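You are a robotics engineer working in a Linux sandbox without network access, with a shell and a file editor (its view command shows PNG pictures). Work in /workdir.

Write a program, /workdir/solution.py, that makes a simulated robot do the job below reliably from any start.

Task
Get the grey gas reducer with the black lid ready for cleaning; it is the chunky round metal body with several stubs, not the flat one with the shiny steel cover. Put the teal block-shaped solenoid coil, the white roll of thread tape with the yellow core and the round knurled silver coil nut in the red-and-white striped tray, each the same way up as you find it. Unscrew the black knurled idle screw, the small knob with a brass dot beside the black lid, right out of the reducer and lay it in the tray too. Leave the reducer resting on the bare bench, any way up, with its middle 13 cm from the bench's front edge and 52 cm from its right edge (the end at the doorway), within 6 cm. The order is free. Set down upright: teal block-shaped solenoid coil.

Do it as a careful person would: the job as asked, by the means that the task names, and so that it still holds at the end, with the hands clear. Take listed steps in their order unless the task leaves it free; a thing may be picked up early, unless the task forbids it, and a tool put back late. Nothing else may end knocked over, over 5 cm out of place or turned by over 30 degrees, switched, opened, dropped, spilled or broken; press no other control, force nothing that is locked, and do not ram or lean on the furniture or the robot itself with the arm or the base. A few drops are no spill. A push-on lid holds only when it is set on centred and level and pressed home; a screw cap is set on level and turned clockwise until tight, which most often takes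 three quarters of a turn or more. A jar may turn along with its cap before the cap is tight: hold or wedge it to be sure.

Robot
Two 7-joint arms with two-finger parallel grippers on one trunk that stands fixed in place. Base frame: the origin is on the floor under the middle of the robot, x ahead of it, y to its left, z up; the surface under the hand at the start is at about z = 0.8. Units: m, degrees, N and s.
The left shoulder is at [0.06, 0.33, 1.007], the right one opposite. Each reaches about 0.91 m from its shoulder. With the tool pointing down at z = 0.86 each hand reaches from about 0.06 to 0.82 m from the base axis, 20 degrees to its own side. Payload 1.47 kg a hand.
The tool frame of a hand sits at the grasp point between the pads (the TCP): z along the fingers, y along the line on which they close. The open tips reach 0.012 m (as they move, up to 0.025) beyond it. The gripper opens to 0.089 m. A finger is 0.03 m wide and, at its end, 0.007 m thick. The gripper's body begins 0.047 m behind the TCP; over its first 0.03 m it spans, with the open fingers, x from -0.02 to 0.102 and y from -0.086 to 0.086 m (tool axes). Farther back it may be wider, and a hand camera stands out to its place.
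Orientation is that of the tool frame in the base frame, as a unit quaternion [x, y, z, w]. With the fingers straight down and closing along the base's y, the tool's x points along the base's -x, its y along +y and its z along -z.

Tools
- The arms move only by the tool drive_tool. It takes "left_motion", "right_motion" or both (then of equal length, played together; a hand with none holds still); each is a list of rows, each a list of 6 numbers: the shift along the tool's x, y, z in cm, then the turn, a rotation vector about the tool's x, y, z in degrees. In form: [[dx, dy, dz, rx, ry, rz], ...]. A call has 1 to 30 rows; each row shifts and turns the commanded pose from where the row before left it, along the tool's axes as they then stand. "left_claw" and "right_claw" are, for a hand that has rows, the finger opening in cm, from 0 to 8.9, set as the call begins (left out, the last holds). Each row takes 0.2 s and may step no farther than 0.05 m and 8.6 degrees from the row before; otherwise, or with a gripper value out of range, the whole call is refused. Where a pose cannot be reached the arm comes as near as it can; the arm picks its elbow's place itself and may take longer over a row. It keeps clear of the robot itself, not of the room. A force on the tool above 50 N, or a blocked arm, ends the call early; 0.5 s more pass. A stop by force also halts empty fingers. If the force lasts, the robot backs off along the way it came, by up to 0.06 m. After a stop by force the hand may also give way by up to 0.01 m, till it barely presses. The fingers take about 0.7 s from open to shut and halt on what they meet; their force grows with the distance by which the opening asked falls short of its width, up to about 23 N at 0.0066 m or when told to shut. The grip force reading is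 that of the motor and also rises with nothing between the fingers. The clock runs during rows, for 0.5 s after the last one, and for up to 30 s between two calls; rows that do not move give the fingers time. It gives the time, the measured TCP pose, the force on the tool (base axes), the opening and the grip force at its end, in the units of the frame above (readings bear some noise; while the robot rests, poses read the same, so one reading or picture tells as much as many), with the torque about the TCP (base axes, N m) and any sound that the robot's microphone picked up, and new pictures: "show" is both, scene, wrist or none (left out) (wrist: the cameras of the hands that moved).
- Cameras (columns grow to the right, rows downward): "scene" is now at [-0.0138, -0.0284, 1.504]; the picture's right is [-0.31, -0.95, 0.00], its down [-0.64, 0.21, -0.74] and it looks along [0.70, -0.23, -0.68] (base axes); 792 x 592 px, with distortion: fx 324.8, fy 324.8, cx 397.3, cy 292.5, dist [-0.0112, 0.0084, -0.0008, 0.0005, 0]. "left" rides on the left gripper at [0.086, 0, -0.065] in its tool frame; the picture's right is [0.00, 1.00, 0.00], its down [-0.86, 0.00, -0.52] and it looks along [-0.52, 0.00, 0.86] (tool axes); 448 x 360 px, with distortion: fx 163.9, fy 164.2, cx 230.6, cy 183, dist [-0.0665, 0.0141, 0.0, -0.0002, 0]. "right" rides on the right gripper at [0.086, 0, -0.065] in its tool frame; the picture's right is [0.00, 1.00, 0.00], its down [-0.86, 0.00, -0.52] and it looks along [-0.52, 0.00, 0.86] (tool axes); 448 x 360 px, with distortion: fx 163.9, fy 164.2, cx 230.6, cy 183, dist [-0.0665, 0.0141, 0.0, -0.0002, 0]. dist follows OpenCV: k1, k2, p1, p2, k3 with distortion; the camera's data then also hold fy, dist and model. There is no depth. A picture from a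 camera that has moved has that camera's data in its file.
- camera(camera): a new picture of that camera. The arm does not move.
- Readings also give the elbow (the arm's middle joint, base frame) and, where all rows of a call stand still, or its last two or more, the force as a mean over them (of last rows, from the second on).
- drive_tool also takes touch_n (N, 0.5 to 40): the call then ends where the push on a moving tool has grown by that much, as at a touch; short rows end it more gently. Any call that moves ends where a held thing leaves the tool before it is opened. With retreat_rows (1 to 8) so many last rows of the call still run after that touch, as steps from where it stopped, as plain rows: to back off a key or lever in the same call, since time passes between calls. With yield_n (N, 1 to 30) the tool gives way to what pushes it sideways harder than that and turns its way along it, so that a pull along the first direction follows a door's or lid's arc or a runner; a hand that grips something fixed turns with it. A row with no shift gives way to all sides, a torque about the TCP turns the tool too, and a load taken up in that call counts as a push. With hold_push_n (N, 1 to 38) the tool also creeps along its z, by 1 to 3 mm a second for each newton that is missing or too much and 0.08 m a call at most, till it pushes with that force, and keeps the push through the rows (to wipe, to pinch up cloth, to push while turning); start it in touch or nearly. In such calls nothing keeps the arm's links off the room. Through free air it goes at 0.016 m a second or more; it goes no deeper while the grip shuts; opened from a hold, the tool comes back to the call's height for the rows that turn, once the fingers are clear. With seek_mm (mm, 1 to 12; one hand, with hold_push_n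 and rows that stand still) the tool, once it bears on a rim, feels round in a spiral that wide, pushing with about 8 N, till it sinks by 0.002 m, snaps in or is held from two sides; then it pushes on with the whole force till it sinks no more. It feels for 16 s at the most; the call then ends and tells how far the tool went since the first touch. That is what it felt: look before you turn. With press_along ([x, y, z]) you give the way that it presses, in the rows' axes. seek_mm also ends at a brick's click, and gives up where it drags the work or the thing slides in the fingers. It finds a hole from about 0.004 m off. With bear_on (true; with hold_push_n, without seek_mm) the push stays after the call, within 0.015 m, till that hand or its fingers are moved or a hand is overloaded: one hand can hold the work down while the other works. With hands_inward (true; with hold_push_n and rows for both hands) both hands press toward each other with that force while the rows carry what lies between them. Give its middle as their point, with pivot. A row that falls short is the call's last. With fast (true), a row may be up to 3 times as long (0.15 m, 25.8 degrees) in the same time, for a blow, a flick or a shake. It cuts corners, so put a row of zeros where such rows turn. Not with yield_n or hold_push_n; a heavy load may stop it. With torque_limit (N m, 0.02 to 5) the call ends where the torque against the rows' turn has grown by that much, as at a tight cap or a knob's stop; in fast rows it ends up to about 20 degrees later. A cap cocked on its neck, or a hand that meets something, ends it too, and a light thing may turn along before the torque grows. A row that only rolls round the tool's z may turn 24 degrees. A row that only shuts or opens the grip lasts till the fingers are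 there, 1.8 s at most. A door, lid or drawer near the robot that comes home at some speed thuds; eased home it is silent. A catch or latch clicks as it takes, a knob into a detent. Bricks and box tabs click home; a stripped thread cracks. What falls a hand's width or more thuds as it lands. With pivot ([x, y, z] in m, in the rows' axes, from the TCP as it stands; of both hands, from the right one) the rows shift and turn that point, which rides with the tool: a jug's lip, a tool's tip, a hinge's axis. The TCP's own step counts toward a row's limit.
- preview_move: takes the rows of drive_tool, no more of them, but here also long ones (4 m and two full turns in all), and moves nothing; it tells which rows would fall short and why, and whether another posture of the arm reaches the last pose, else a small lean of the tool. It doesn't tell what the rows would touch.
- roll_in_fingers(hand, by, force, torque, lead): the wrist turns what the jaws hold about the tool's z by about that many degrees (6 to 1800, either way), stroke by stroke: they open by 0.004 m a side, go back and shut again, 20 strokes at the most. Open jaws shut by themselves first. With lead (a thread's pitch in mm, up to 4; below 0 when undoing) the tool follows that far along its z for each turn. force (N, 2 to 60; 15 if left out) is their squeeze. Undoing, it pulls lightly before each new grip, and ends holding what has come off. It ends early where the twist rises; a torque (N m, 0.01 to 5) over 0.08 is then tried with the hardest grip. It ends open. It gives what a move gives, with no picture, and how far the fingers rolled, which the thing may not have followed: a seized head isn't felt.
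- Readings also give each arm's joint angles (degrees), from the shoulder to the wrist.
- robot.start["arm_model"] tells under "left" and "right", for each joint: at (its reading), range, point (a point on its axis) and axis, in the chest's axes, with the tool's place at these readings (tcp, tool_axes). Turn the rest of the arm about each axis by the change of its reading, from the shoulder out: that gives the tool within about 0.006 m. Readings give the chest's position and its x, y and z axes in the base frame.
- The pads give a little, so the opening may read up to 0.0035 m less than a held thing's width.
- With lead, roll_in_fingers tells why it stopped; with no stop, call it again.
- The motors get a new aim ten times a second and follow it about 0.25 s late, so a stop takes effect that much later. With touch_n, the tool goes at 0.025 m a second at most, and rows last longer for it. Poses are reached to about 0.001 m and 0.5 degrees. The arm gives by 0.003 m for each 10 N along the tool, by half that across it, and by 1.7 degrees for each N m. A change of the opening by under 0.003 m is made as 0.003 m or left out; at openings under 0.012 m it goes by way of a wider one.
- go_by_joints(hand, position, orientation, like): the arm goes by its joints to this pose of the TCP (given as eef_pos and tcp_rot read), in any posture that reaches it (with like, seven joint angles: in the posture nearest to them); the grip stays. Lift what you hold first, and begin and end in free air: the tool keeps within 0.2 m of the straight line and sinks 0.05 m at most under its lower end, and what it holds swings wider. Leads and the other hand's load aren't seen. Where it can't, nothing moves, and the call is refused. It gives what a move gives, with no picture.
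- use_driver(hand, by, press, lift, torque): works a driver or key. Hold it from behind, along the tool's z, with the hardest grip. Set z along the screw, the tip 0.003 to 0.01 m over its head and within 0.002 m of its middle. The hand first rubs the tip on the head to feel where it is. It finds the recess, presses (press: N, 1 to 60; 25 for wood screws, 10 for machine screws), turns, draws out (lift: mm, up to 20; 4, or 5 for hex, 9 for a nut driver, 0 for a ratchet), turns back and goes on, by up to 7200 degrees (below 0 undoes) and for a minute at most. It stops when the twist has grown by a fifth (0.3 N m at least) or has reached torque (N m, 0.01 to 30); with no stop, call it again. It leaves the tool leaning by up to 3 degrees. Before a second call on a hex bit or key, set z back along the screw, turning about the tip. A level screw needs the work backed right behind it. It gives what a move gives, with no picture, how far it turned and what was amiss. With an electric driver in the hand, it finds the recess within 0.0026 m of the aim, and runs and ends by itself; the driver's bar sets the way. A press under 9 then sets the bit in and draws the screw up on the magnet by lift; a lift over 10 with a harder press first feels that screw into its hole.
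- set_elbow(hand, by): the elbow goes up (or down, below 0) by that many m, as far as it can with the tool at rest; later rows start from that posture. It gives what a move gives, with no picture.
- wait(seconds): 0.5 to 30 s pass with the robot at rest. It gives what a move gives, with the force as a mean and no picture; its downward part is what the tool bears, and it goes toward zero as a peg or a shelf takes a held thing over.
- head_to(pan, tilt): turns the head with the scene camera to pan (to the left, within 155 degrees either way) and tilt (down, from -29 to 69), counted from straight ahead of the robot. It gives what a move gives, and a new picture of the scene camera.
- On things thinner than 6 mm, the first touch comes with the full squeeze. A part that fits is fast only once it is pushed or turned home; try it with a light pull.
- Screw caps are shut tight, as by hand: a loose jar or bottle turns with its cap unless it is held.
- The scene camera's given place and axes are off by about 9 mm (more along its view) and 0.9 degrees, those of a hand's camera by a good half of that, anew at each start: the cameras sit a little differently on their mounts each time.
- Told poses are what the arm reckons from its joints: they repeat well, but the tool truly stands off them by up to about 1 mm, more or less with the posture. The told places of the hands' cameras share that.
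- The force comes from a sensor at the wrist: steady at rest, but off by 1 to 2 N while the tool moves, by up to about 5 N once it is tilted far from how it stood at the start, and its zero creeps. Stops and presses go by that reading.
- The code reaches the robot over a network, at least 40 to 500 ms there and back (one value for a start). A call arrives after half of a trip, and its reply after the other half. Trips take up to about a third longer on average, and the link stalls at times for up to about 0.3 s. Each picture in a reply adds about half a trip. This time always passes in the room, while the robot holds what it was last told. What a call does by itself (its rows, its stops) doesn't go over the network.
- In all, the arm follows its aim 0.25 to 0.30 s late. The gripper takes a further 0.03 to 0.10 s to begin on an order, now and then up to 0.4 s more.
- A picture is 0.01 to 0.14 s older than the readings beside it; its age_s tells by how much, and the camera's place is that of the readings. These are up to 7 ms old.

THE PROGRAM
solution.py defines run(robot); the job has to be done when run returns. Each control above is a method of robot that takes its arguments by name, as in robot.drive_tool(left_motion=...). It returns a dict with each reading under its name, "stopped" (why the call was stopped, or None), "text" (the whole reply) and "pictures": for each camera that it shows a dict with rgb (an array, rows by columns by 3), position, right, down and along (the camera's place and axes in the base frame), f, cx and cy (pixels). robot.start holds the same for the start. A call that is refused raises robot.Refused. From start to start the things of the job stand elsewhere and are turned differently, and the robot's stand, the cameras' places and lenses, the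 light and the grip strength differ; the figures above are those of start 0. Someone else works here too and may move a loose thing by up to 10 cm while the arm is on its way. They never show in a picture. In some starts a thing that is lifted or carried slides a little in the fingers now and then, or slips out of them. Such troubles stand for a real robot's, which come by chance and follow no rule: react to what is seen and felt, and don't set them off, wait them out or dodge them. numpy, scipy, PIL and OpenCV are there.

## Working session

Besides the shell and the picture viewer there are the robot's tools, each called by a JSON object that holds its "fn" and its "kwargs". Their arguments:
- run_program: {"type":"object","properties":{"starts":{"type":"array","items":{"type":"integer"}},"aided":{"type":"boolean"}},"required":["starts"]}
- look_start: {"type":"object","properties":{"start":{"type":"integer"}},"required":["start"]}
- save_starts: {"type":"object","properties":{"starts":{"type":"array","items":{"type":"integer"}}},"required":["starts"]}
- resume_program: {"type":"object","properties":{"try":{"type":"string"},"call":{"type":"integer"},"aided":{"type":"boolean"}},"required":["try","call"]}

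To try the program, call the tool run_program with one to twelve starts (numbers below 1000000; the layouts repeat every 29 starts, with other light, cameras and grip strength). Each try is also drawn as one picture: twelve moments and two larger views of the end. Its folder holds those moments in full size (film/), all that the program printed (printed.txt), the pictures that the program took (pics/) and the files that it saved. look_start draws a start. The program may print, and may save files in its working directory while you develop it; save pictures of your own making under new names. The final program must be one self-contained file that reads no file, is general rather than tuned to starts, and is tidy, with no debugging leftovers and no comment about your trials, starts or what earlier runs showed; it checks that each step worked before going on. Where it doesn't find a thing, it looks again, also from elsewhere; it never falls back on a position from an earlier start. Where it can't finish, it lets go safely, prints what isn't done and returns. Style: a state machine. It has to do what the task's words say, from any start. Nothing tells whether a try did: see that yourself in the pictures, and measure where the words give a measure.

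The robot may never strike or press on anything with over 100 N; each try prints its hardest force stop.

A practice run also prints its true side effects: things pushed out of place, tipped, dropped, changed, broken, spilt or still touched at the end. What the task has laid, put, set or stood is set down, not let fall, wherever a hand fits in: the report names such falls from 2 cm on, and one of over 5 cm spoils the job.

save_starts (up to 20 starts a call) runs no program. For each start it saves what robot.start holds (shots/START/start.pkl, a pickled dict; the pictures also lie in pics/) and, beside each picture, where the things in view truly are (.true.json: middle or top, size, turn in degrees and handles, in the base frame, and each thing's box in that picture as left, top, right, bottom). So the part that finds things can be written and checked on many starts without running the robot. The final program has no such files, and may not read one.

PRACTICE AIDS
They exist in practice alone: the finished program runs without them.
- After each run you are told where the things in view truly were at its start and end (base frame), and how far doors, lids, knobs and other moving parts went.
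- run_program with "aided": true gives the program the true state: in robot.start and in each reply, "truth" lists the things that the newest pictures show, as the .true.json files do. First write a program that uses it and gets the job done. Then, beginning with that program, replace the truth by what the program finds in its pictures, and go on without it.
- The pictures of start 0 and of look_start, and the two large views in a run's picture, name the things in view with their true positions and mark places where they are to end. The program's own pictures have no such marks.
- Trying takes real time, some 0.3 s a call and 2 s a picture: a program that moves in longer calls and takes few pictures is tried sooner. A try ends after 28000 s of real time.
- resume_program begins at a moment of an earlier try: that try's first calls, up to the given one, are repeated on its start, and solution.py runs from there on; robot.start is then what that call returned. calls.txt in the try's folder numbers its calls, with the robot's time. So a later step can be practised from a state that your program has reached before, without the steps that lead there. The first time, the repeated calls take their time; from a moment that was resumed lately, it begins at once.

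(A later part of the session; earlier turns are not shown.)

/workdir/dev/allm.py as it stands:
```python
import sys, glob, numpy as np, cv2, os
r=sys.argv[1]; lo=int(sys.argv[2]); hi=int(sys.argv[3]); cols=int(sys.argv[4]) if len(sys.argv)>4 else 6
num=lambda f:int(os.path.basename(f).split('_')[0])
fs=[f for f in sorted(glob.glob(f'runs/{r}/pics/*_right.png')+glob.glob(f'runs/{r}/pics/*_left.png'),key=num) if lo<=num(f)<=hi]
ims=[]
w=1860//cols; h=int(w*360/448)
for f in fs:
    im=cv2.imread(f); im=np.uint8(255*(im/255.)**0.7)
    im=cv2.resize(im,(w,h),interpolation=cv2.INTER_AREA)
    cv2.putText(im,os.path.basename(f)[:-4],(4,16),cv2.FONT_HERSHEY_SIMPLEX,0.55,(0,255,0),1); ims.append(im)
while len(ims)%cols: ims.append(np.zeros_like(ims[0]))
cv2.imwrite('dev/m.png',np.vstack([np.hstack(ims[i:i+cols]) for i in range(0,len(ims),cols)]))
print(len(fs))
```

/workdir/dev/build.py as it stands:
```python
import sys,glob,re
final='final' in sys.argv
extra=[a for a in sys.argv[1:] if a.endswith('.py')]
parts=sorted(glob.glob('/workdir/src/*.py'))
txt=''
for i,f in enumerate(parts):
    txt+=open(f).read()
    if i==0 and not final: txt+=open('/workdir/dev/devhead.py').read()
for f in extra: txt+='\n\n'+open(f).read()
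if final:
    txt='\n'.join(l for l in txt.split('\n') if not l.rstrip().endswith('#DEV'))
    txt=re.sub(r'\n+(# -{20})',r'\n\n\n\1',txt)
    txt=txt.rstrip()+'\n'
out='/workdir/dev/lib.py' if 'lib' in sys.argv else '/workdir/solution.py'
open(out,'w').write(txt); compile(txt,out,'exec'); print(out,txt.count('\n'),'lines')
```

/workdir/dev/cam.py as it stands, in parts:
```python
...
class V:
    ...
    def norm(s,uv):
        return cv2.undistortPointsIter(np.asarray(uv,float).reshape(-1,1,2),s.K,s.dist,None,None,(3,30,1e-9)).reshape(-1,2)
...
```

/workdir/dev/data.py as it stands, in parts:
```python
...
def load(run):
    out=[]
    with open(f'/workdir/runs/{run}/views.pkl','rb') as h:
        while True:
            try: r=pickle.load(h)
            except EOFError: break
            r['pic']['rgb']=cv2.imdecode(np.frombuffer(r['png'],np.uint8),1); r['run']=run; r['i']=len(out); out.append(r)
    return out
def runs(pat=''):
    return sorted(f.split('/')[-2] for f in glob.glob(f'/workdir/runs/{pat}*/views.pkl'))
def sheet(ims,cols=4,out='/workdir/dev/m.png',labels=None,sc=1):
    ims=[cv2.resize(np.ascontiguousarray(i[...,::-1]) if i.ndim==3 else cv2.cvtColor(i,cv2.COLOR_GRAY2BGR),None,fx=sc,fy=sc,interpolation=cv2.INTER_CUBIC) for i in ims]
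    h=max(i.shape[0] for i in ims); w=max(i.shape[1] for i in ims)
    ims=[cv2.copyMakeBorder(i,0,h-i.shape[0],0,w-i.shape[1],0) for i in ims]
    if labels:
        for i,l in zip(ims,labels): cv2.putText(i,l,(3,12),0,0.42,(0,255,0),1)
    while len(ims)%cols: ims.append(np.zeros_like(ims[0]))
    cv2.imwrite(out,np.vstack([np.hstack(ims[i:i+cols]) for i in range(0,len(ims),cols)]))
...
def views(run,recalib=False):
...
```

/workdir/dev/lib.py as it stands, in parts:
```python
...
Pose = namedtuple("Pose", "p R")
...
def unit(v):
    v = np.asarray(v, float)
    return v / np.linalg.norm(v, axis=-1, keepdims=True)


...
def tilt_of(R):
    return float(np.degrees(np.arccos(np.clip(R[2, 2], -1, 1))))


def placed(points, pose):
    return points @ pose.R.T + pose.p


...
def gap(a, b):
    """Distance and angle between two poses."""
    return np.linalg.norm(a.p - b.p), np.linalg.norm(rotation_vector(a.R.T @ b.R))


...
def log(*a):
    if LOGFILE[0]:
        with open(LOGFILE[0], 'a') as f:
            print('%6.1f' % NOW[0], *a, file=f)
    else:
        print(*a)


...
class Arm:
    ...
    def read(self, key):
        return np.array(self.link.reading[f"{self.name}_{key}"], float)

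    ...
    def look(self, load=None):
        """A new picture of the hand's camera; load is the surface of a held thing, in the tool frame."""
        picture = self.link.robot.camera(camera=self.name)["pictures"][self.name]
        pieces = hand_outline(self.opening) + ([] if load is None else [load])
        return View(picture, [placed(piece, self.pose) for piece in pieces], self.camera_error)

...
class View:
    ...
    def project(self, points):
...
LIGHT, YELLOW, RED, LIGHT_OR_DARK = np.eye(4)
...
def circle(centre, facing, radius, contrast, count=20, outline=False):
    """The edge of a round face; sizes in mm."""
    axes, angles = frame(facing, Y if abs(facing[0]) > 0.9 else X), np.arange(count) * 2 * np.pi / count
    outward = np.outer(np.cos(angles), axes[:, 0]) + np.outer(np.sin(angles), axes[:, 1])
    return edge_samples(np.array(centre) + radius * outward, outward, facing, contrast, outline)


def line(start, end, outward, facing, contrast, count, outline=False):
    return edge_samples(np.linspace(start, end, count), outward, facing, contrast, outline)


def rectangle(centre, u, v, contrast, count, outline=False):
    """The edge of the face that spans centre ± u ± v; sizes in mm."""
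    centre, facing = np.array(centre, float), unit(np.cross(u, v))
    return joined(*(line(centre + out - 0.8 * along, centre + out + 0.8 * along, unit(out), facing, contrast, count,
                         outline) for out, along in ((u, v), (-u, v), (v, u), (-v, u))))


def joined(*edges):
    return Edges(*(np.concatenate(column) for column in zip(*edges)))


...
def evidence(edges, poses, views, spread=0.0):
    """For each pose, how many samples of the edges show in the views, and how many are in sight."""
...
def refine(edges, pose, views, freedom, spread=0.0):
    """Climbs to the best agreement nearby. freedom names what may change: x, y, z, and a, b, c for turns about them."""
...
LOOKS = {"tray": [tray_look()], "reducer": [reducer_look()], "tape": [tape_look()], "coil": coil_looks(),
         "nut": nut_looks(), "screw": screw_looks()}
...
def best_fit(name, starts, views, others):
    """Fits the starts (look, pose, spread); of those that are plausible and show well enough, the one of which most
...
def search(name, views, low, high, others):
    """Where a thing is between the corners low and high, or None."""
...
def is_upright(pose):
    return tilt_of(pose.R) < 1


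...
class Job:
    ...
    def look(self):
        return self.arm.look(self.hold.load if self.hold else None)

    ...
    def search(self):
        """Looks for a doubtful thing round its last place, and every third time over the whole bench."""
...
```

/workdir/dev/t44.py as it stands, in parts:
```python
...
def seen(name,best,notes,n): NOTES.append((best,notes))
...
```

View /workdir/dev/m.png

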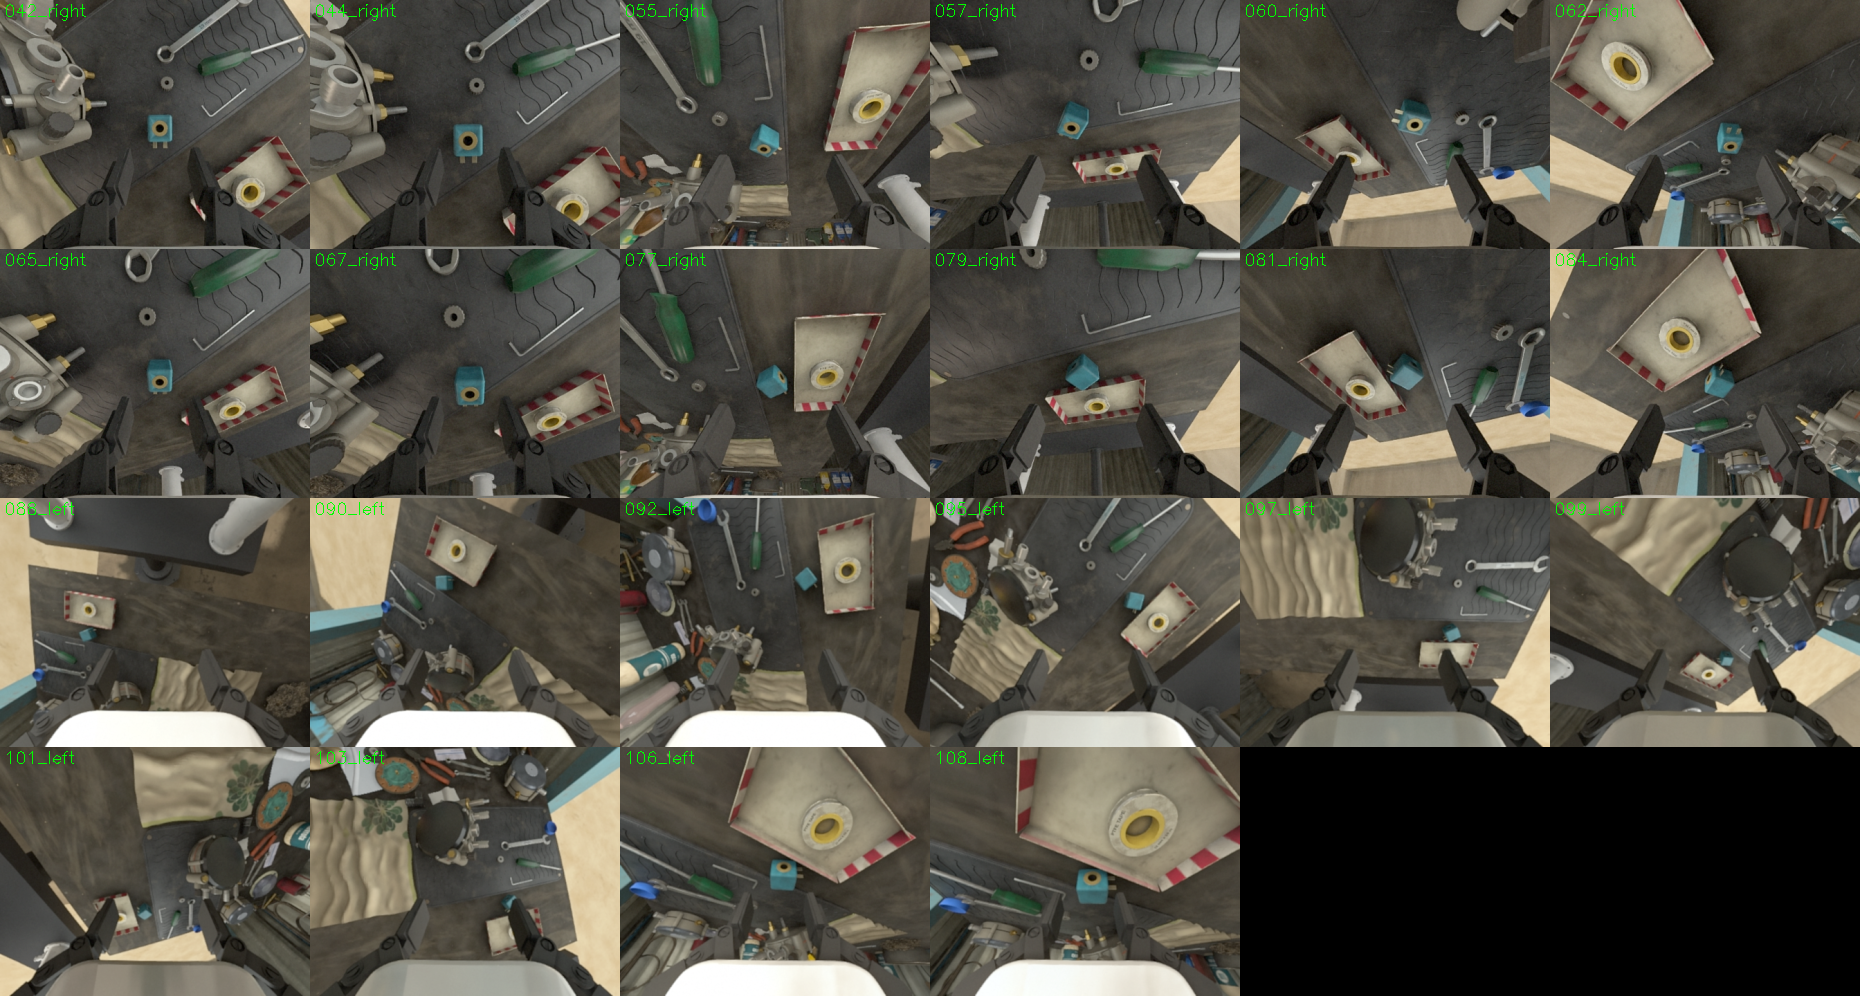

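```bash
cd /workdir && cat dev/tr.py; ls runs/053_start207/pics/*.png | sed 's/.*\///' | tr '\n' ' '; grep -l 'coil.*90$' runs/*/log.txt
```

```text
import sys; sys.path.insert(0,'/workdir/dev')
from data import *; import lib; from lib import *
import time
def err(a,b):
    return np.concatenate([(a.p-b.p)*1000,rotation_vector(a.R@b.R.T)])
def draw(v,edges,pose,col=(0,255,0),half=None,size=300):
    c=pose.p+pose.R@edges.points.mean(0); half=half or 1.4*np.linalg.norm(edges.points-edges.points.mean(0),axis=1).max()
    u=v.project(c); s=max(8,int(2*half/np.linalg.norm(v.p-c)*164))
    im=cv2.resize(cv2.getRectSubPix(v.rgb,(s,s),tuple(u)),(size,size),interpolation=cv2.INTER_CUBIC); im=np.uint8(255*(im/255)**0.7)
    e=moved(edges,pose); tw=unit(v.p-e.points); fr=(e.facing*tw).sum(-1); w=np.where(e.outline,np.clip(0.5-8*(e.outward*tw).sum(-1),0,1)*np.clip(0.5+8*fr,0,1),np.clip(3*fr-0.3,0,1))
    for q in (v.project(e.points[w>0.3])-u)*size/s+size/2-0.5: cv2.circle(im,(int(round(q[0])),int(round(q[1]))),1,col,-1)
    return im
def moved(edges, pose):
    return edges._replace(points=placed(edges.points, pose), outward=edges.outward @ pose.R.T,
                          facing=edges.facing @ pose.R.T)


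000_left.png 000_right.png 000_scene.png 004_right.png 006_right.png 008_right.png 011_right.png 013_right.png 015_right.png 018_right.png 020_right.png 024_right.png 026_right.png 033_right.png 038_right.png 042_right.png 044_right.png 055_right.png 057_right.png 060_right.png 062_right.png 065_right.png 067_right.png 077_right.png 079_right.png 081_right.png 084_right.png 088_left.png 090_left.png 092_left.png 095_left.png 097_left.png 099_left.png 101_left.png 103_left.png 106_left.png 108_left.png 116_left.png 118_left.png 120_left.png 123_left.png 128_right.png 130_right.png 139_right.png 141_right.png 144_right.png 146_right.png 148_right.png 152_right.png 154_right.png 159_right.png 164_right.png 167_right.png 169_right.png 172_right.png 175_right.png 406_right.png 408_right.png 410_right.png 412_right.png 414_right.png 416_right.png 418_right.png 427_right.png 429_right.png 431_right.png 441_right.png 443_right.png 445_right.png 447_right.png 449_right.png 451_right.png 454_right.png 457_right.png 459_right.png 461_right.png 463_right.png 466_right.png 468_right.png 470_right.png 472_right.png 474_right.png 478_right.png 480_right.png 482_right.png 484_right.png 486_right.png 489_right.png 491_right.png 493_right.png 495_right.png 497_right.png 499_right.png 502_right.png 504_right.png 525_right.png 528_right.png 530_right.png 535_right.png 539_right.png 542_right.png 544_right.png 546_right.png 549_right.png 551_right.png 553_right.png 555_right.png runs/015_start14/log.txt
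runs/023_start20/log.txt
runs/023_start21/log.txt
runs/023_start22/log.txt
runs/023_start23/log.txt
runs/023_start24/log.txt
runs/024_start21/log.txt
runs/024_start23/log.txt
runs/024_start24/log.txt
runs/024_start25/log.txt
runs/053_start207/log.txt
```

```bash
cd /workdir && cat dev/data.py | head -70; python3 dev/build.py lib; python3 dev/allm.py 053_start207 106 148 5
```

```text
import pickle,cv2,numpy as np,glob,re
def load(run):
    out=[]
    with open(f'/workdir/runs/{run}/views.pkl','rb') as h:
        while True:
            try: r=pickle.load(h)
            except EOFError: break
            r['pic']['rgb']=cv2.imdecode(np.frombuffer(r['png'],np.uint8),1); r['run']=run; r['i']=len(out); out.append(r)
    return out
def runs(pat=''):
    return sorted(f.split('/')[-2] for f in glob.glob(f'/workdir/runs/{pat}*/views.pkl'))
def sheet(ims,cols=4,out='/workdir/dev/m.png',labels=None,sc=1):
    ims=[cv2.resize(np.ascontiguousarray(i[...,::-1]) if i.ndim==3 else cv2.cvtColor(i,cv2.COLOR_GRAY2BGR),None,fx=sc,fy=sc,interpolation=cv2.INTER_CUBIC) for i in ims]
    h=max(i.shape[0] for i in ims); w=max(i.shape[1] for i in ims)
    ims=[cv2.copyMakeBorder(i,0,h-i.shape[0],0,w-i.shape[1],0) for i in ims]
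    if labels:
        for i,l in zip(ims,labels): cv2.putText(i,l,(3,12),0,0.42,(0,255,0),1)
    while len(ims)%cols: ims.append(np.zeros_like(ims[0]))
    cv2.imwrite(out,np.vstack([np.hstack(ims[i:i+cols]) for i in range(0,len(ims),cols)]))
def show(recs,cols=4,sc=1):
    sheet([r['pic']['rgb'] for r in recs],cols,labels=[f"{r['run']} {r['i']} {r['chain'][-1]} {r['task']}" for r in recs],sc=sc)
import os
def views(run,recalib=False):
    import lib
    recs=load(run); f=f'/workdir/runs/{run}/calib.pkl'
    for r in recs:
        h=r['cam']; rd=r['reading']
        r['pose']=lib.Pose(np.array(rd[h+'_eef_pos']),lib.Rotation.from_quat(rd[h+'_tcp_rot']).as_matrix())
        r['v']=lib.View(r['pic'],[lib.placed(p,r['pose']) for p in lib.hand_outline(rd[h+'_opening'])])
    if os.path.exists(f) and not recalib: err=pickle.load(open(f,'rb'))
    else:
        err={}
        for h in ('right','left'):
            vs=[r['v'] for r in recs if r['cam']==h][:8]
            if len(vs)>=6: err[h]=lib.mounting_error(vs)
        pickle.dump(err,open(f,'wb'))
    for r in recs: r['v'].correct(err.get(r['cam'],np.zeros(6)))
    return recs
/workdir/dev/lib.py 1690 lines
13
```

View /workdir/dev/m.png

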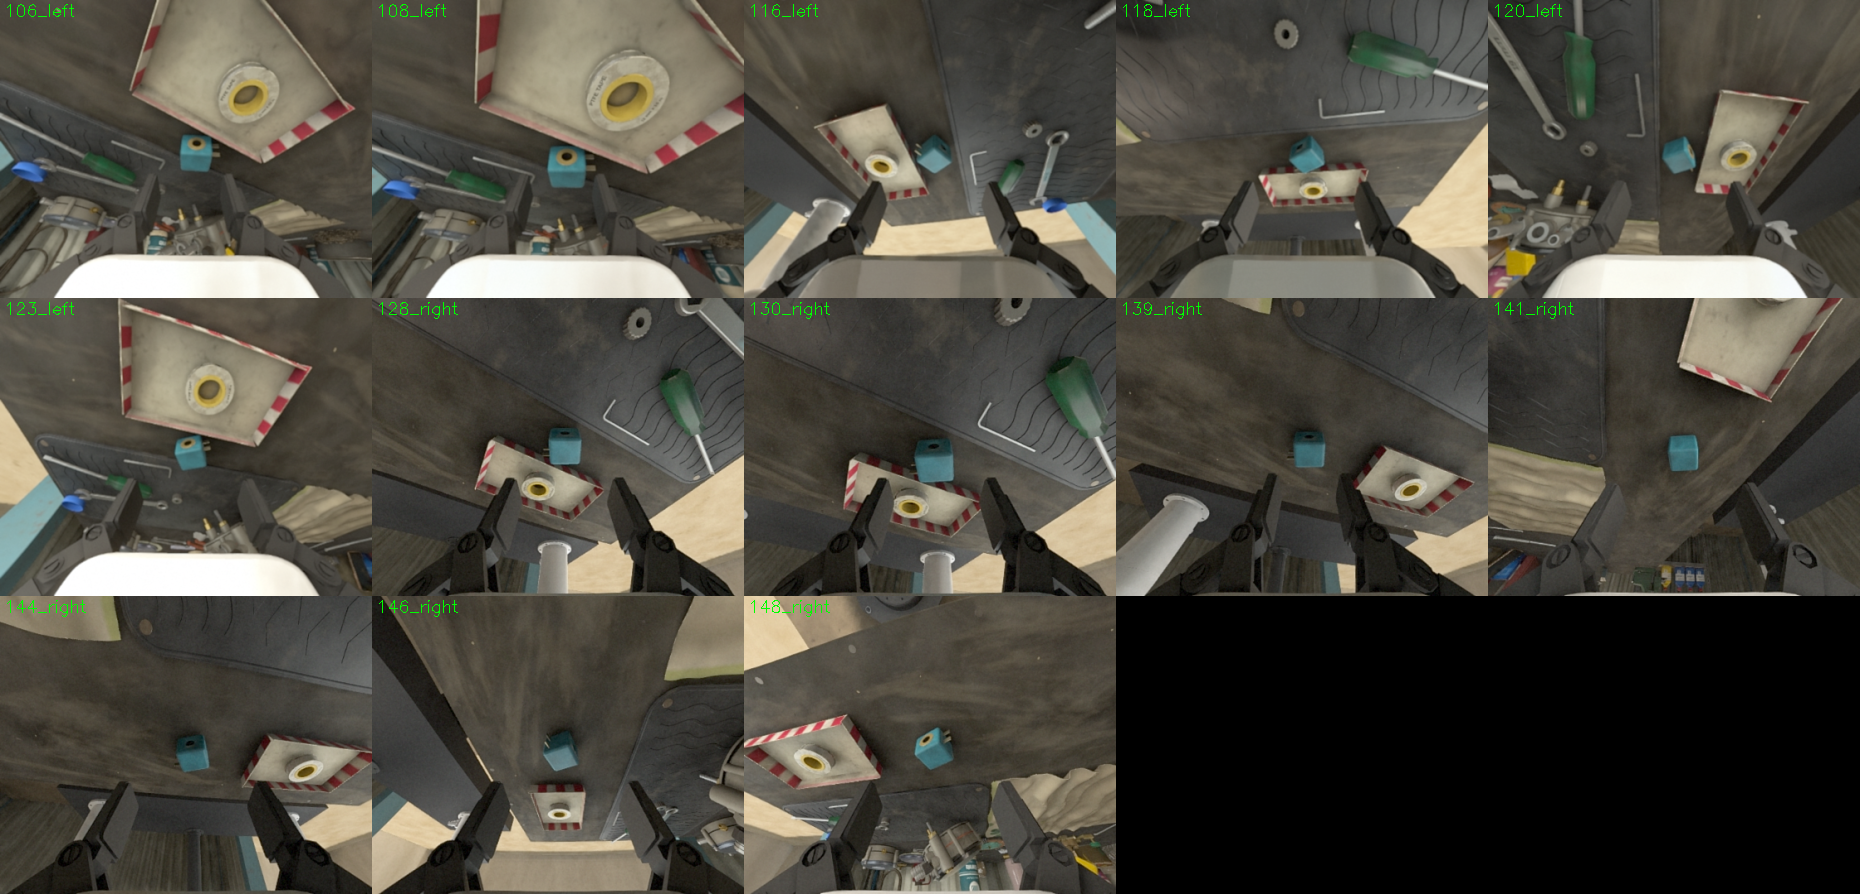

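```bash
cd /workdir && cat > dev/t51.py <<'EOF'
from tr import *
lib.log=lambda *a: None
sets=[]
for run in runs():
    txt=open(f'/workdir/runs/{run}/log.txt').read() if os.path.exists(f'/workdir/runs/{run}/log.txt') else ''
    if not re.search(r'~ coil .*-> .* (\d\d|1\d\d)\n',txt): continue
    try: recs=views(run)
    except Exception as e: print(run,e); continue
    cur=[]
    for r in recs+[None]:
        ok=r is not None and 'look_round' in r['chain'] and 'coil' in r['truth'] and r['truth']['coil']['tilt']>15 and 'coil' in r['seen']
        if ok and (not cur or (r['i']==cur[-1]['i']+1 and len(cur)<4)): cur.append(r); continue
        if len(cur)>=2:
            t=cur[-1]['truth']['coil']; print(run,[q['i'] for q in cur],cur[0]['cam'],t['centre'],t['yaw'],t['tilt'],t.get('size'))
            sets.append((run,cur[0]['i'],[q['v'] for q in cur],t,cur[-1]['truth']))
        cur=[r] if ok else []
pickle.dump(sets,open('/tmp/cs.pkl','wb'))
EOF
cd dev && python3 t51.py; cat e23.py | head -60; grep -l -i coil e*.py
```

```text
017_start0 [15, 16, 17, 18] right [0.4, -0.064, 0.898] 67.0 32 [0.036, 0.051, 0.04]
017_start1 [15, 16, 17, 18] right [0.448, -0.064, 0.902] 63.0 38 [0.036, 0.051, 0.04]
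017_start2 [15, 16, 17, 18] right [0.394, -0.11, 0.905] 61.0 38 [0.036, 0.051, 0.04]
017_start3 [21, 22, 23, 24] right [0.446, -0.112, 0.904] 57.0 38 [0.036, 0.051, 0.04]
023_start20 [20, 21, 22, 23] right [0.498, -0.072, 0.818] 4.0 90 [0.036, 0.051, 0.04]
023_start20 [25, 26, 27, 28] right [0.498, -0.072, 0.818] 4.0 90 [0.036, 0.051, 0.04]
023_start20 [33, 34, 35, 36] right [0.429, 0.136, 0.818] 80.0 90 [0.036, 0.051, 0.04]
023_start20 [39, 40, 41, 42] right [0.429, 0.136, 0.818] 80.0 90 [0.036, 0.051, 0.04]
023_start20 [51, 52, 53, 54] right [0.429, 0.136, 0.818] 80.0 90 [0.036, 0.051, 0.04]
023_start20 [67, 68, 69, 70] right [0.429, 0.136, 0.818] 81.0 90 [0.036, 0.051, 0.04]
023_start21 [20, 21, 22, 23] right [0.451, -0.119, 0.818] 101.0 90 [0.036, 0.051, 0.04]
023_start21 [28, 29, 30, 31] right [0.381, 0.08, 0.818] 79.0 90 [0.036, 0.051, 0.04]
023_start21 [33, 34, 35, 36] right [0.381, 0.08, 0.818] 79.0 90 [0.036, 0.051, 0.04]
023_start21 [39, 40, 41, 42] right [0.381, 0.08, 0.818] 79.0 90 [0.036, 0.051, 0.04]
023_start21 [51, 52, 53, 54] right [0.381, 0.08, 0.818] 79.0 90 [0.036, 0.051, 0.04]
023_start21 [67, 68, 69, 70] right [0.381, 0.08, 0.818] -111.0 90 [0.036, 0.051, 0.04]
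023_start22 [20, 21, 22, 23] right [0.494, -0.177, 0.818] 6.0 90 [0.036, 0.051, 0.04]
023_start22 [26, 27, 28, 29] right [0.494, -0.177, 0.818] 6.0 90 [0.036, 0.051, 0.04]
023_start22 [32, 33, 34, 35] right [0.434, 0.031, 0.818] 70.0 90 [0.036, 0.051, 0.04]
023_start22 [38, 39, 40, 41] right [0.433, 0.03, 0.818] 69.0 90 [0.036, 0.051, 0.04]
023_start22 [44, 45, 46, 47] right [0.433, 0.03, 0.818] 69.0 90 [0.036, 0.051, 0.04]
023_start22 [56, 57, 58, 59] right [0.433, 0.03, 0.818] 69.0 90 [0.036, 0.051, 0.04]
023_start22 [72, 73, 74, 75] right [0.433, 0.03, 0.818] 69.0 90 [0.036, 0.051, 0.04]
023_start23 [20, 21, 22, 23] right [0.498, -0.069, 0.818] 92.0 90 [0.036, 0.051, 0.04]
023_start23 [28, 29, 30, 31] right [0.429, 0.136, 0.818] 78.0 90 [0.036, 0.051, 0.04]
023_start23 [33, 34, 35, 36] right [0.429, 0.136, 0.818] 78.0 90 [0.036, 0.051, 0.04]
023_start23 [39, 40, 41, 42] right [0.429, 0.136, 0.818] 78.0 90 [0.036, 0.051, 0.04]
023_start23 [45, 46, 47, 48] right [0.429, 0.136, 0.818] 78.0 90 [0.036, 0.051, 0.04]
023_start23 [52, 53, 54, 55] right [0.429, 0.136, 0.818] 78.0 90 [0.036, 0.051, 0.04]
023_start23 [56, 57, 58, 59] right [0.429, 0.136, 0.818] 78.0 90 [0.036, 0.051, 0.04]
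023_start23 [61, 62, 63, 64] right [0.429, 0.136, 0.818] 57.0 90 [0.036, 0.051, 0.04]
023_start23 [73, 74, 75, 76] right [0.429, 0.136, 0.818] 57.0 90 [0.036, 0.051, 0.04]
023_start23 [77, 78, 79, 80] right [0.429, 0.136, 0.818] 57.0 90 [0.036, 0.051, 0.04]
023_start24 [20, 21, 22, 23] right [0.502, -0.127, 0.818] 98.0 90 [0.036, 0.051, 0.04]
023_start24 [28, 29, 30, 31] right [0.428, 0.085, 0.818] 79.0 90 [0.036, 0.051, 0.04]
023_start24 [33, 34, 35, 36] right [0.428, 0.085, 0.818] 79.0 90 [0.036, 0.051, 0.04]
023_start24 [39, 40, 41, 42] right [0.428, 0.085, 0.818] 79.0 90 [0.036, 0.051, 0.04]
023_start24 [51, 52, 53, 54] right [0.428, 0.085, 0.818] 79.0 90 [0.036, 0.051, 0.04]
023_start24 [76, 77, 78, 79] right [0.428, 0.085, 0.818] -154.0 90 [0.036, 0.051, 0.04]
024_start21 [26, 27, 28, 29] right [0.451, -0.152, 0.825] -106.0 90 [0.036, 0.051, 0.04]
024_start22 [27, 28, 29, 30] right [0.389, -0.154, 0.876] 56.0 27 [0.036, 0.051, 0.04]
024_start23 [20, 21, 22, 23] right [0.499, -0.067, 0.818] 88.0 90 [0.036, 0.051, 0.04]
024_start24 [20, 21, 22, 23] right [0.503, -0.132, 0.818] 91.0 90 [0.036, 0.051, 0.04]
024_start25 [22, 23, 24, 25] right [0.503, -0.077, 0.818] 100.0 90 [0.036, 0.051, 0.04]
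047_start20 [10, 11, 12, 13] right [0.498, -0.055, 0.821] -62.0 69 [0.036, 0.051, 0.04]
047_start20 [24, 25, 26, 27] left [0.5, -0.057, 0.821] -61.0 69 [0.036, 0.051, 0.04]
053_start207 [20, 21, 22, 23] right [0.503, -0.111, 0.818] -147.0 90 [0.036, 0.051, 0.04]
053_start207 [34, 35, 36, 37] left [0.503, -0.111, 0.818] -40.0 90 [0.036, 0.051, 0.04]
053_start207 [41, 42, 43, 44] right [0.423, 0.084, 0.818] -49.0 90 [0.036, 0.051, 0.04]
053_start207 [54, 55, 56, 57] right [0.423, 0.084, 0.818] -49.0 90 [0.036, 0.051, 0.04]
053_start207 [64, 65, 66, 67] right [0.423, 0.084, 0.818] -49.0 90 [0.036, 0.051, 0.04]
053_start207 [69, 70, 71, 72] right [0.423, 0.084, 0.818] -49.0 90 [0.036, 0.051, 0.04]
053_start207 [74, 75, 76, 77] right [0.423, 0.084, 0.818] -49.0 90 [0.036, 0.051, 0.04]
053_start207 [79, 80, 81, 82] right [0.423, 0.084, 0.818] -49.0 90 [0.036, 0.051, 0.04]
053_start207 [84, 85, 86, 87] right [0.423, 0.084, 0.818] -49.0 90 [0.036, 0.051, 0.04]
053_start207 [100, 101, 102, 103] right [0.424, 0.082, 0.818] -50.0 90 [0.036, 0.051, 0.04]
import random as _random
_n = [0]
def dev_carry(job, way):
    if job.hold.name != 'reducer':
        return
    _n[0] += 1
    if _n[0] > 3:
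        return
    rng = _random.Random(hash((round(float(job.link.robot.start['right_eef_pos'][0]), 4), _n[0])))
    k = max(4, int(len(way) * rng.uniform(0.38, 0.6)))
    job.arm.arrive(way[:k])
    log('   INJECT', k, len(way))
    job.arm.grip(0.085)
    job.link.reading['stopped'] = 'the held thing left the tool'
    raise Setback('injected drop')
del TASKS['screw'], TASKS['nut']
e21.py
e8.py
```

```bash
cd /workdir/dev && cat > t52.py <<'EOF'
from tr import *
lib.log=lambda *a: None
sets=pickle.load(open('/tmp/cs.pkl','rb'))
keep=[];seen=set()
for s in sets:
    run,i,vs,t,T=s
    if t['centre'][2]>0.84: continue
    k=(run,tuple(np.round(t['centre'][:2],2)),i==34)
    if sum(q==k for q in seen)>=1: continue
    seen.add(k); keep.append(s)
print(len(keep)); pickle.dump(keep,open('/tmp/ck.pkl','wb'))
ims=[];lab=[]
for run,i,vs,t,T in keep:
    for v in vs:
        c=np.array(t['centre']); u=v.project(c); s=int(0.085/np.linalg.norm(v.p-c)*164)
        im=cv2.resize(cv2.getRectSubPix(v.rgb,(s,s),tuple(u)),(152,152),interpolation=cv2.INTER_CUBIC); ims.append(np.uint8(255*(im/255)**0.7)); lab.append(f'{run} {i}')
sheet(ims,12,labels=lab)
EOF
python3 t52.py
```

```text
18
```

View /workdir/dev/m.png

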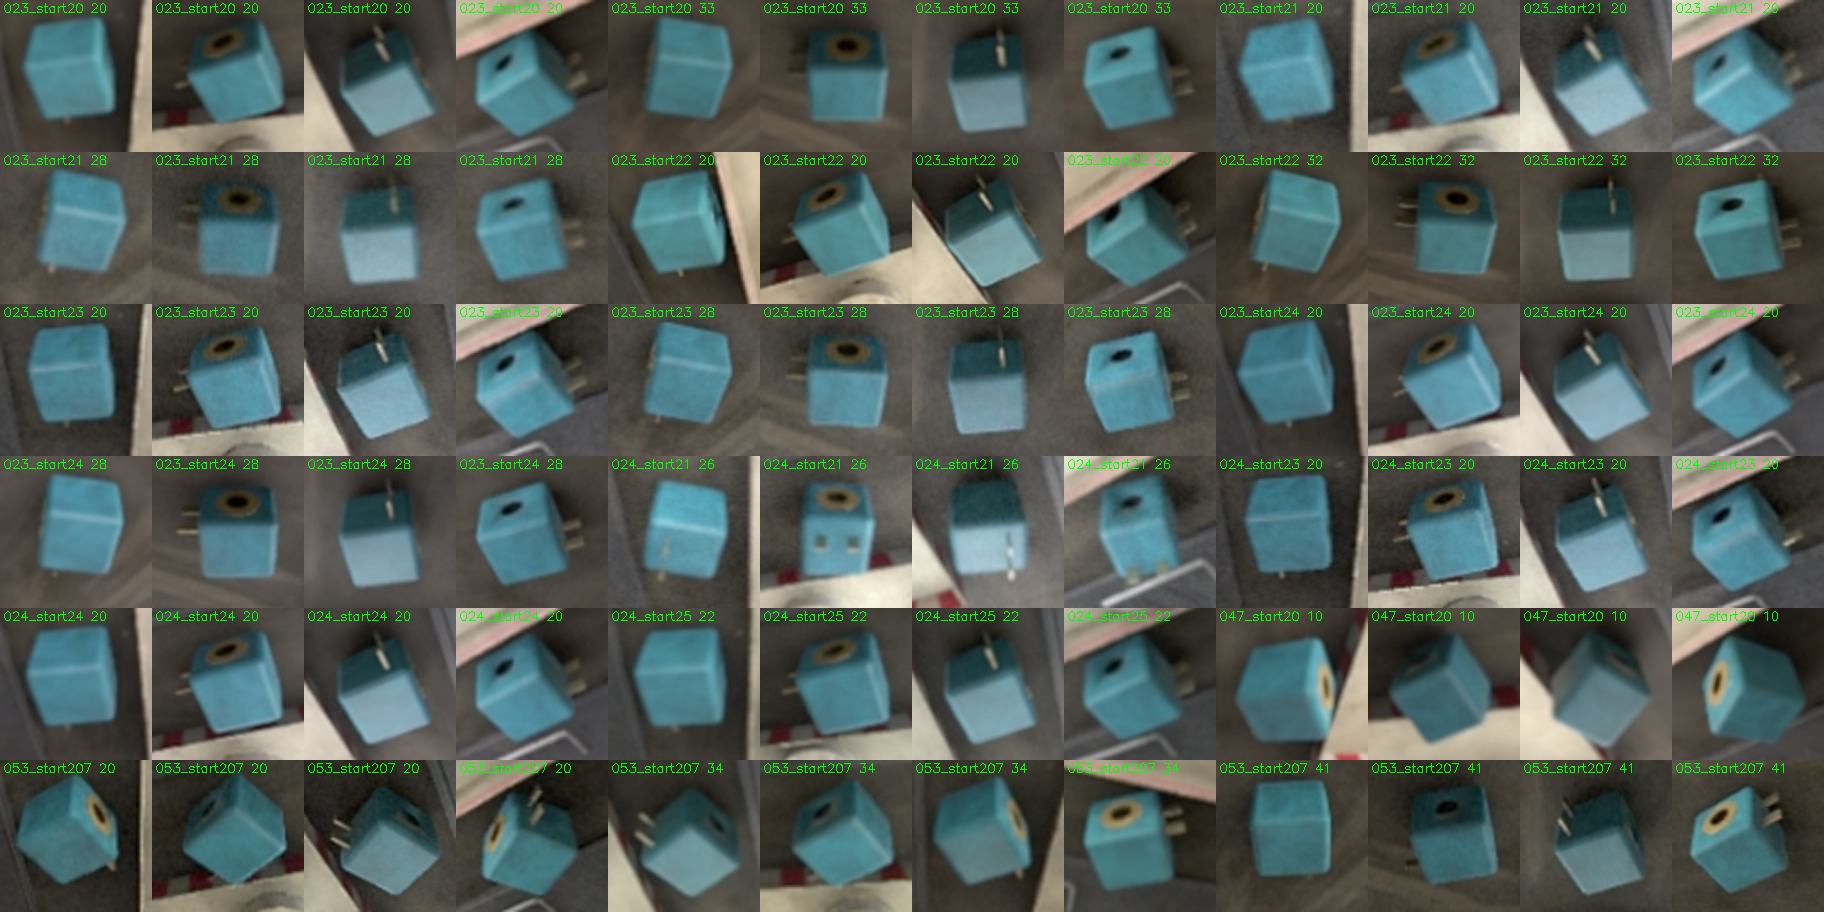

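```bash
cd /workdir/dev && cat > t53.py <<'EOF'
from tr import *
import multiprocessing as mp
lib.log=lambda *a: None
keep=pickle.load(open('/tmp/ck.pkl','rb'))
old=LOOKS['coil'][1].edges
x, y, z = 19.4 * X, 17.6 * Y, 18.6 * Z
faces = [rectangle(sign * centre, sign * u, v, -3 * RED, 4, outline=True) for centre, u, v in ((z, x, y), (x, y, z), (y, z, x)) for sign in (-1, 1)]
def mk(c,n,r):
    term=[]
    for side in (-1,1):
        for facing,out in ((Y,r*Z),(Z,3.1*Y)):
            for a in (-1,1):
                for b in (-1,1):
                    m=np.array([0,side*8,10])+b*out
                    term.append(line(m+22.5*X,m+29.5*X,b*unit(out),a*facing,c,n))
    return joined(circle(20 * Z, Z, 12, 3 * RED, 24), circle(20 * Z, Z, 5.3, -2 * LIGHT, 16), circle(-19.5*Z,-Z,5.3,-2*LIGHT,16), *faces, *term)
models={'old':old,'a':mk(LIGHT+YELLOW,3,1.5),'b':mk(2*(LIGHT+YELLOW),3,1.5),'c':mk(2*(LIGHT+YELLOW+RED),3,1.5)}
G=Rotation.create_group('O').as_matrix()
def one(s):
    run,i,vs,t,T=s
    c=np.array(t['centre'])
    p=search('coil',vs,c[:2]-0.2,c[:2]+0.2,{})
    if p is None: return f'{run} {i} MISSED'
    out=f'{run} {i} '
    def bb(q): return np.linalg.norm(placed(0.0055*X,q)-c)*1000
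    out+='first %.0fmm | '%bb(p)
    for k,e in models.items():
        fits=[]
        for g in G:
            q=Pose(p.p,p.R@g)
            q,_=refine(e,q,vs,'xyzabc',0.002); q,sc=refine(e,q,vs,'xyzabc')
            fits.append((evidence(e,[q],vs)[0][0],sc,q))
        fits.sort(key=lambda f:-f[0])
        b=fits[0]; r=next(f for f in fits if gap(f[2],b[2])[1]>45)
        out+='%s %.0fmm t%.0f %.2f %.0f-%.0f | '%(k,bb(b[2]),tilt_of(b[2].R),b[1],b[0],b[0]-r[0])
    return out
if __name__=='__main__':
    for o in mp.Pool(2).imap(one,keep): print(o,flush=True)
EOF
time python3 t53.py
```

```text
023_start20 20 first 1mm | old 1mm t91 0.61 103-3 | a 1mm t90 0.54 137-20 | b 1mm t91 0.59 149-30 | c 1mm t91 0.59 150-33 | 
023_start20 33 first 12mm | old 1mm t89 0.65 108-0 | a 1mm t90 0.58 141-12 | b 1mm t89 0.62 152-18 | c 1mm t89 0.62 152-16 | 
023_start21 20 first 11mm | old 11mm t90 0.55 92-2 | a 1mm t89 0.48 124-16 | b 2mm t90 0.53 135-24 | c 2mm t91 0.54 136-26 | 
023_start21 28 first 1mm | old 1mm t90 0.62 103-2 | a 1mm t90 0.55 133-15 | b 2mm t90 0.61 148-24 | c 2mm t91 0.61 150-24 | 
023_start22 20 first 11mm | old 1mm t91 0.59 96-1 | a 2mm t90 0.53 135-21 | b 2mm t90 0.58 148-32 | c 2mm t90 0.58 148-33 | 
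023_start22 32 first 1mm | old 0mm t90 0.70 116-4 | a 1mm t90 0.63 154-20 | b 1mm t90 0.70 170-29 | c 1mm t89 0.70 171-29 | 
023_start23 20 first 1mm | old 1mm t91 0.65 107-4 | a 1mm t91 0.59 147-27 | b 1mm t91 0.65 161-41 | c 1mm t91 0.65 162-43 | 
023_start23 28 first 1mm | old 0mm t88 0.67 112-2 | a 1mm t90 0.61 149-19 | b 1mm t90 0.68 165-31 | c 1mm t90 0.68 166-30 | 
023_start24 20 first 2mm | old 1mm t92 0.61 96-0 | a 1mm t90 0.53 136-19 | b 1mm t90 0.58 150-29 | c 1mm t90 0.58 150-31 | 
023_start24 28 first 1mm | old 1mm t90 0.67 112-4 | a 1mm t90 0.62 150-23 | b 1mm t90 0.68 166-34 | c 1mm t90 0.69 167-33 | 
024_start21 26 first 2mm | old 9mm t90 0.61 103-2 | a 3mm t88 0.54 120-2 | b 3mm t87 0.57 126-5 | c 3mm t87 0.60 134-11 | 
024_start23 20 first 2mm | old 1mm t91 0.65 108-4 | a 2mm t90 0.60 150-30 | b 2mm t90 0.66 163-43 | c 2mm t90 0.67 165-44 | 
024_start24 20 first 1mm | old 1mm t90 0.64 107-3 | a 1mm t90 0.58 144-26 | b 1mm t90 0.63 159-38 | c 1mm t90 0.64 159-41 | 
024_start25 22 first 10mm | old 1mm t89 0.60 99-3 | a 1mm t88 0.54 133-20 | b 2mm t89 0.59 147-31 | c 2mm t89 0.60 149-34 | 
047_start20 10 first 13mm | old 2mm t63 0.58 115-4 | a 2mm t61 0.47 122-8 | b 2mm t61 0.49 128-9 | c 2mm t61 0.48 127-14 | 
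053_start207 20 first 12mm | old 1mm t87 0.64 126-5 | a 1mm t88 0.60 170-35 | b 1mm t88 0.65 184-42 | c 1mm t88 0.65 184-41 | 
053_start207 34 first 12mm | old 3mm t95 0.65 110-8 | a 3mm t91 0.58 163-27 | b 3mm t91 0.63 177-41 | c 3mm t92 0.63 177-41 | 
053_start207 41 first 1mm | old 1mm t88 0.69 115-5 | a 1mm t89 0.58 149-25 | b 1mm t89 0.63 161-36 | c 1mm t89 0.63 162-37 | 
real	3m5.438s
user	6m2.351s
sys	0m0.418s
```

```bash
cd /workdir && cp -r src old/src_053 && python3 - <<'EOF'
import sys
sys.path.insert(0,'dev'); from sub import sub
sub('35','''    terminals = [rectangle((26.6, side * 8, 10), 4.1 * X, 3.1 * Y, LIGHT + YELLOW, 2) for side in (-1, 1)]
    edges = joined(circle(20 * Z, Z, 12, 3 * RED, 24), circle(20 * Z, Z, 5.3, -2 * LIGHT, 16), *faces, *terminals)
''','''    terminals = [line(root + side * half, root + side * half + 7 * X, side * unit(half), sign * facing,
                      2 * (LIGHT + YELLOW + RED), 3)
                 for root in np.array([(22.5, -8, 10), (22.5, 8, 10)]) for facing, half in ((Y, 1.5 * Z), (Z, 3.1 * Y))
                 for side in (-1, 1) for sign in (-1, 1)]
    bores = [circle(19.8 * end, end, 5.3, -2 * LIGHT, 16) for end in (Z, -Z)]
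    edges = joined(circle(20 * Z, Z, 12, 3 * RED, 24), *bores, *faces, *terminals)
''')
sub('35','''        starts += [(look, pose, look.spread) for _, pose in guesses[:6 + 2 * len(look.attitudes)]]
    return best_fit(name, starts, views, others)
''','''        starts += [(look, pose, look.spread) for _, pose in guesses[:6 + 2 * len(look.attitudes)]]
    found = best_fit(name, starts, views, others)
    if name == "coil" and found is not None and not is_upright(found):  # its box looks alike from all sides
        twins = [Pose(found.p, found.R @ turn) for turn in Rotation.create_group("O").as_matrix()]
        return best_fit(name, [(LOOKS[name][-1], twin, 0.002) for twin in twins], views, others)
    return found
''')
EOF
python3 dev/build.py lib; cat > dev/t54.py <<'EOF'
from tr import *
import multiprocessing as mp
lib.log=lambda *a: None
keep=pickle.load(open('/tmp/cs.pkl','rb'))
notes=[]
def ds(name,best,n,k): notes.append((best,n))
lib.dev_seen=ds
def one(s):
    run,i,vs,t,T=s
    c=np.array(t['centre']); t0=time.time(); notes.clear()
    if c[2]>0.84: return ''
    p=search('coil',vs,c[:2]-0.2,c[:2]+0.2,{})
    if p is None: return f'{run} {i} MISSED %.2f'%max(q[1] for q in notes[0][1])
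    q=[next(q for q in n if q[3] is b) for b,n in notes]
    return f'{run} {i} err %.0fmm tilt %.0f  first %.2f final %.2f/%.0f  %.1fs'%(np.linalg.norm(placed(0.0055*X,p)-c)*1000,tilt_of(p.R),q[0][1],q[-1][1],q[-1][2],time.time()-t0)
if __name__=='__main__':
    for o in mp.Pool(2).imap(one,keep):
        if o: print(o,flush=True)
EOF
cd dev; time python3 t54.py
```

```text
/workdir/dev/lib.py 1698 lines
023_start20 20 err 2mm tilt 91  first 0.59 final 0.59/149  10.6s
023_start20 25 err 2mm tilt 90  first 0.59 final 0.59/159  11.2s
023_start20 33 err 2mm tilt 90  first 0.50 final 0.62/151  10.3s
023_start20 39 err 2mm tilt 90  first 0.58 final 0.58/141  11.3s
023_start20 51 err 3mm tilt 89  first 0.59 final 0.59/162  10.5s
023_start20 67 MISSED 0.47
023_start21 20 err 2mm tilt 89  first 0.53 final 0.53/138  10.2s
023_start21 28 err 2mm tilt 90  first 0.61 final 0.61/150  9.9s
023_start21 33 err 2mm tilt 90  first 0.63 final 0.63/153  10.4s
023_start21 39 err 3mm tilt 88  first 0.55 final 0.55/138  11.3s
023_start21 51 err 2mm tilt 89  first 0.58 final 0.58/141  10.5s
023_start21 67 err 3mm tilt 93  first 0.52 final 0.52/77  11.1s
023_start22 20 MISSED 0.42
023_start22 26 err 3mm tilt 87  first 0.64 final 0.64/180  10.8s
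023_start22 32 err 2mm tilt 90  first 0.70 final 0.70/170  11.4s
023_start22 38 err 2mm tilt 90  first 0.65 final 0.65/160  10.1s
023_start22 44 err 3mm tilt 89  first 0.62 final 0.62/171  11.0s
023_start22 56 err 4mm tilt 89  first 0.57 final 0.68/143  11.1s
023_start22 72 err 2mm tilt 88  first 0.61 final 0.61/97  11.2s
023_start23 20 err 2mm tilt 91  first 0.65 final 0.65/161  10.7s
023_start23 28 err 2mm tilt 90  first 0.68 final 0.68/166  10.5s
023_start23 33 err 2mm tilt 90  first 0.69 final 0.69/168  10.5s
023_start23 39 err 4mm tilt 91  first 0.77 final 0.73/111  11.8s
023_start23 45 err 2mm tilt 89  first 0.61 final 0.61/158  12.0s
023_start23 52 MISSED 0.30
023_start23 56 MISSED 0.42
023_start23 61 MISSED 0.33
023_start23 73 err 7mm tilt 98  first 0.49 final 0.49/69  11.5s
023_start23 77 err 5mm tilt 87  first 0.48 final 0.48/78  11.5s
023_start24 20 err 2mm tilt 91  first 0.58 final 0.58/149  11.5s
023_start24 28 err 2mm tilt 90  first 0.68 final 0.68/167  10.1s
023_start24 33 err 1mm tilt 90  first 0.67 final 0.67/164  9.9s
023_start24 39 err 2mm tilt 90  first 0.59 final 0.59/159  11.5s
023_start24 51 err 2mm tilt 89  first 0.61 final 0.61/148  10.3s
023_start24 76 MISSED 0.42
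024_start21 26 err 3mm tilt 88  first 0.60 final 0.60/133  10.0s
024_start23 20 err 3mm tilt 88  first 0.50 final 0.50/121  12.1s
024_start24 20 err 2mm tilt 90  first 0.63 final 0.63/158  11.4s
024_start25 22 err 2mm tilt 89  first 0.59 final 0.59/148  11.2s
047_start20 10 err 3mm tilt 61  first 0.48 final 0.48/126  11.0s
047_start20 24 err 1mm tilt 65  first 0.61 final 0.61/155  10.5s
053_start207 20 err 2mm tilt 88  first 0.65 final 0.65/183  11.1s
053_start207 34 err 3mm tilt 92  first 0.63 final 0.63/176  11.0s
053_start207 41 err 2mm tilt 90  first 0.63 final 0.63/162  11.5s
053_start207 54 err 3mm tilt 95  first 0.48 final 0.48/100  11.4s
053_start207 64 err 3mm tilt 92  first 0.53 final 0.49/108  11.9s
053_start207 69 err 5mm tilt 94  first 0.46 final 0.49/117  11.9s
053_start207 74 err 3mm tilt 89  first 0.52 final 0.46/113  12.5s
053_start207 79 err 13mm tilt 90  first 0.49 final 0.49/94  12.2s
053_start207 84 err 7mm tilt 90  first 0.49 final 0.47/116  11.7s
053_start207 100 MISSED 0.51
real	4m29.399s
user	8m43.209s
sys	0m1.292s
```

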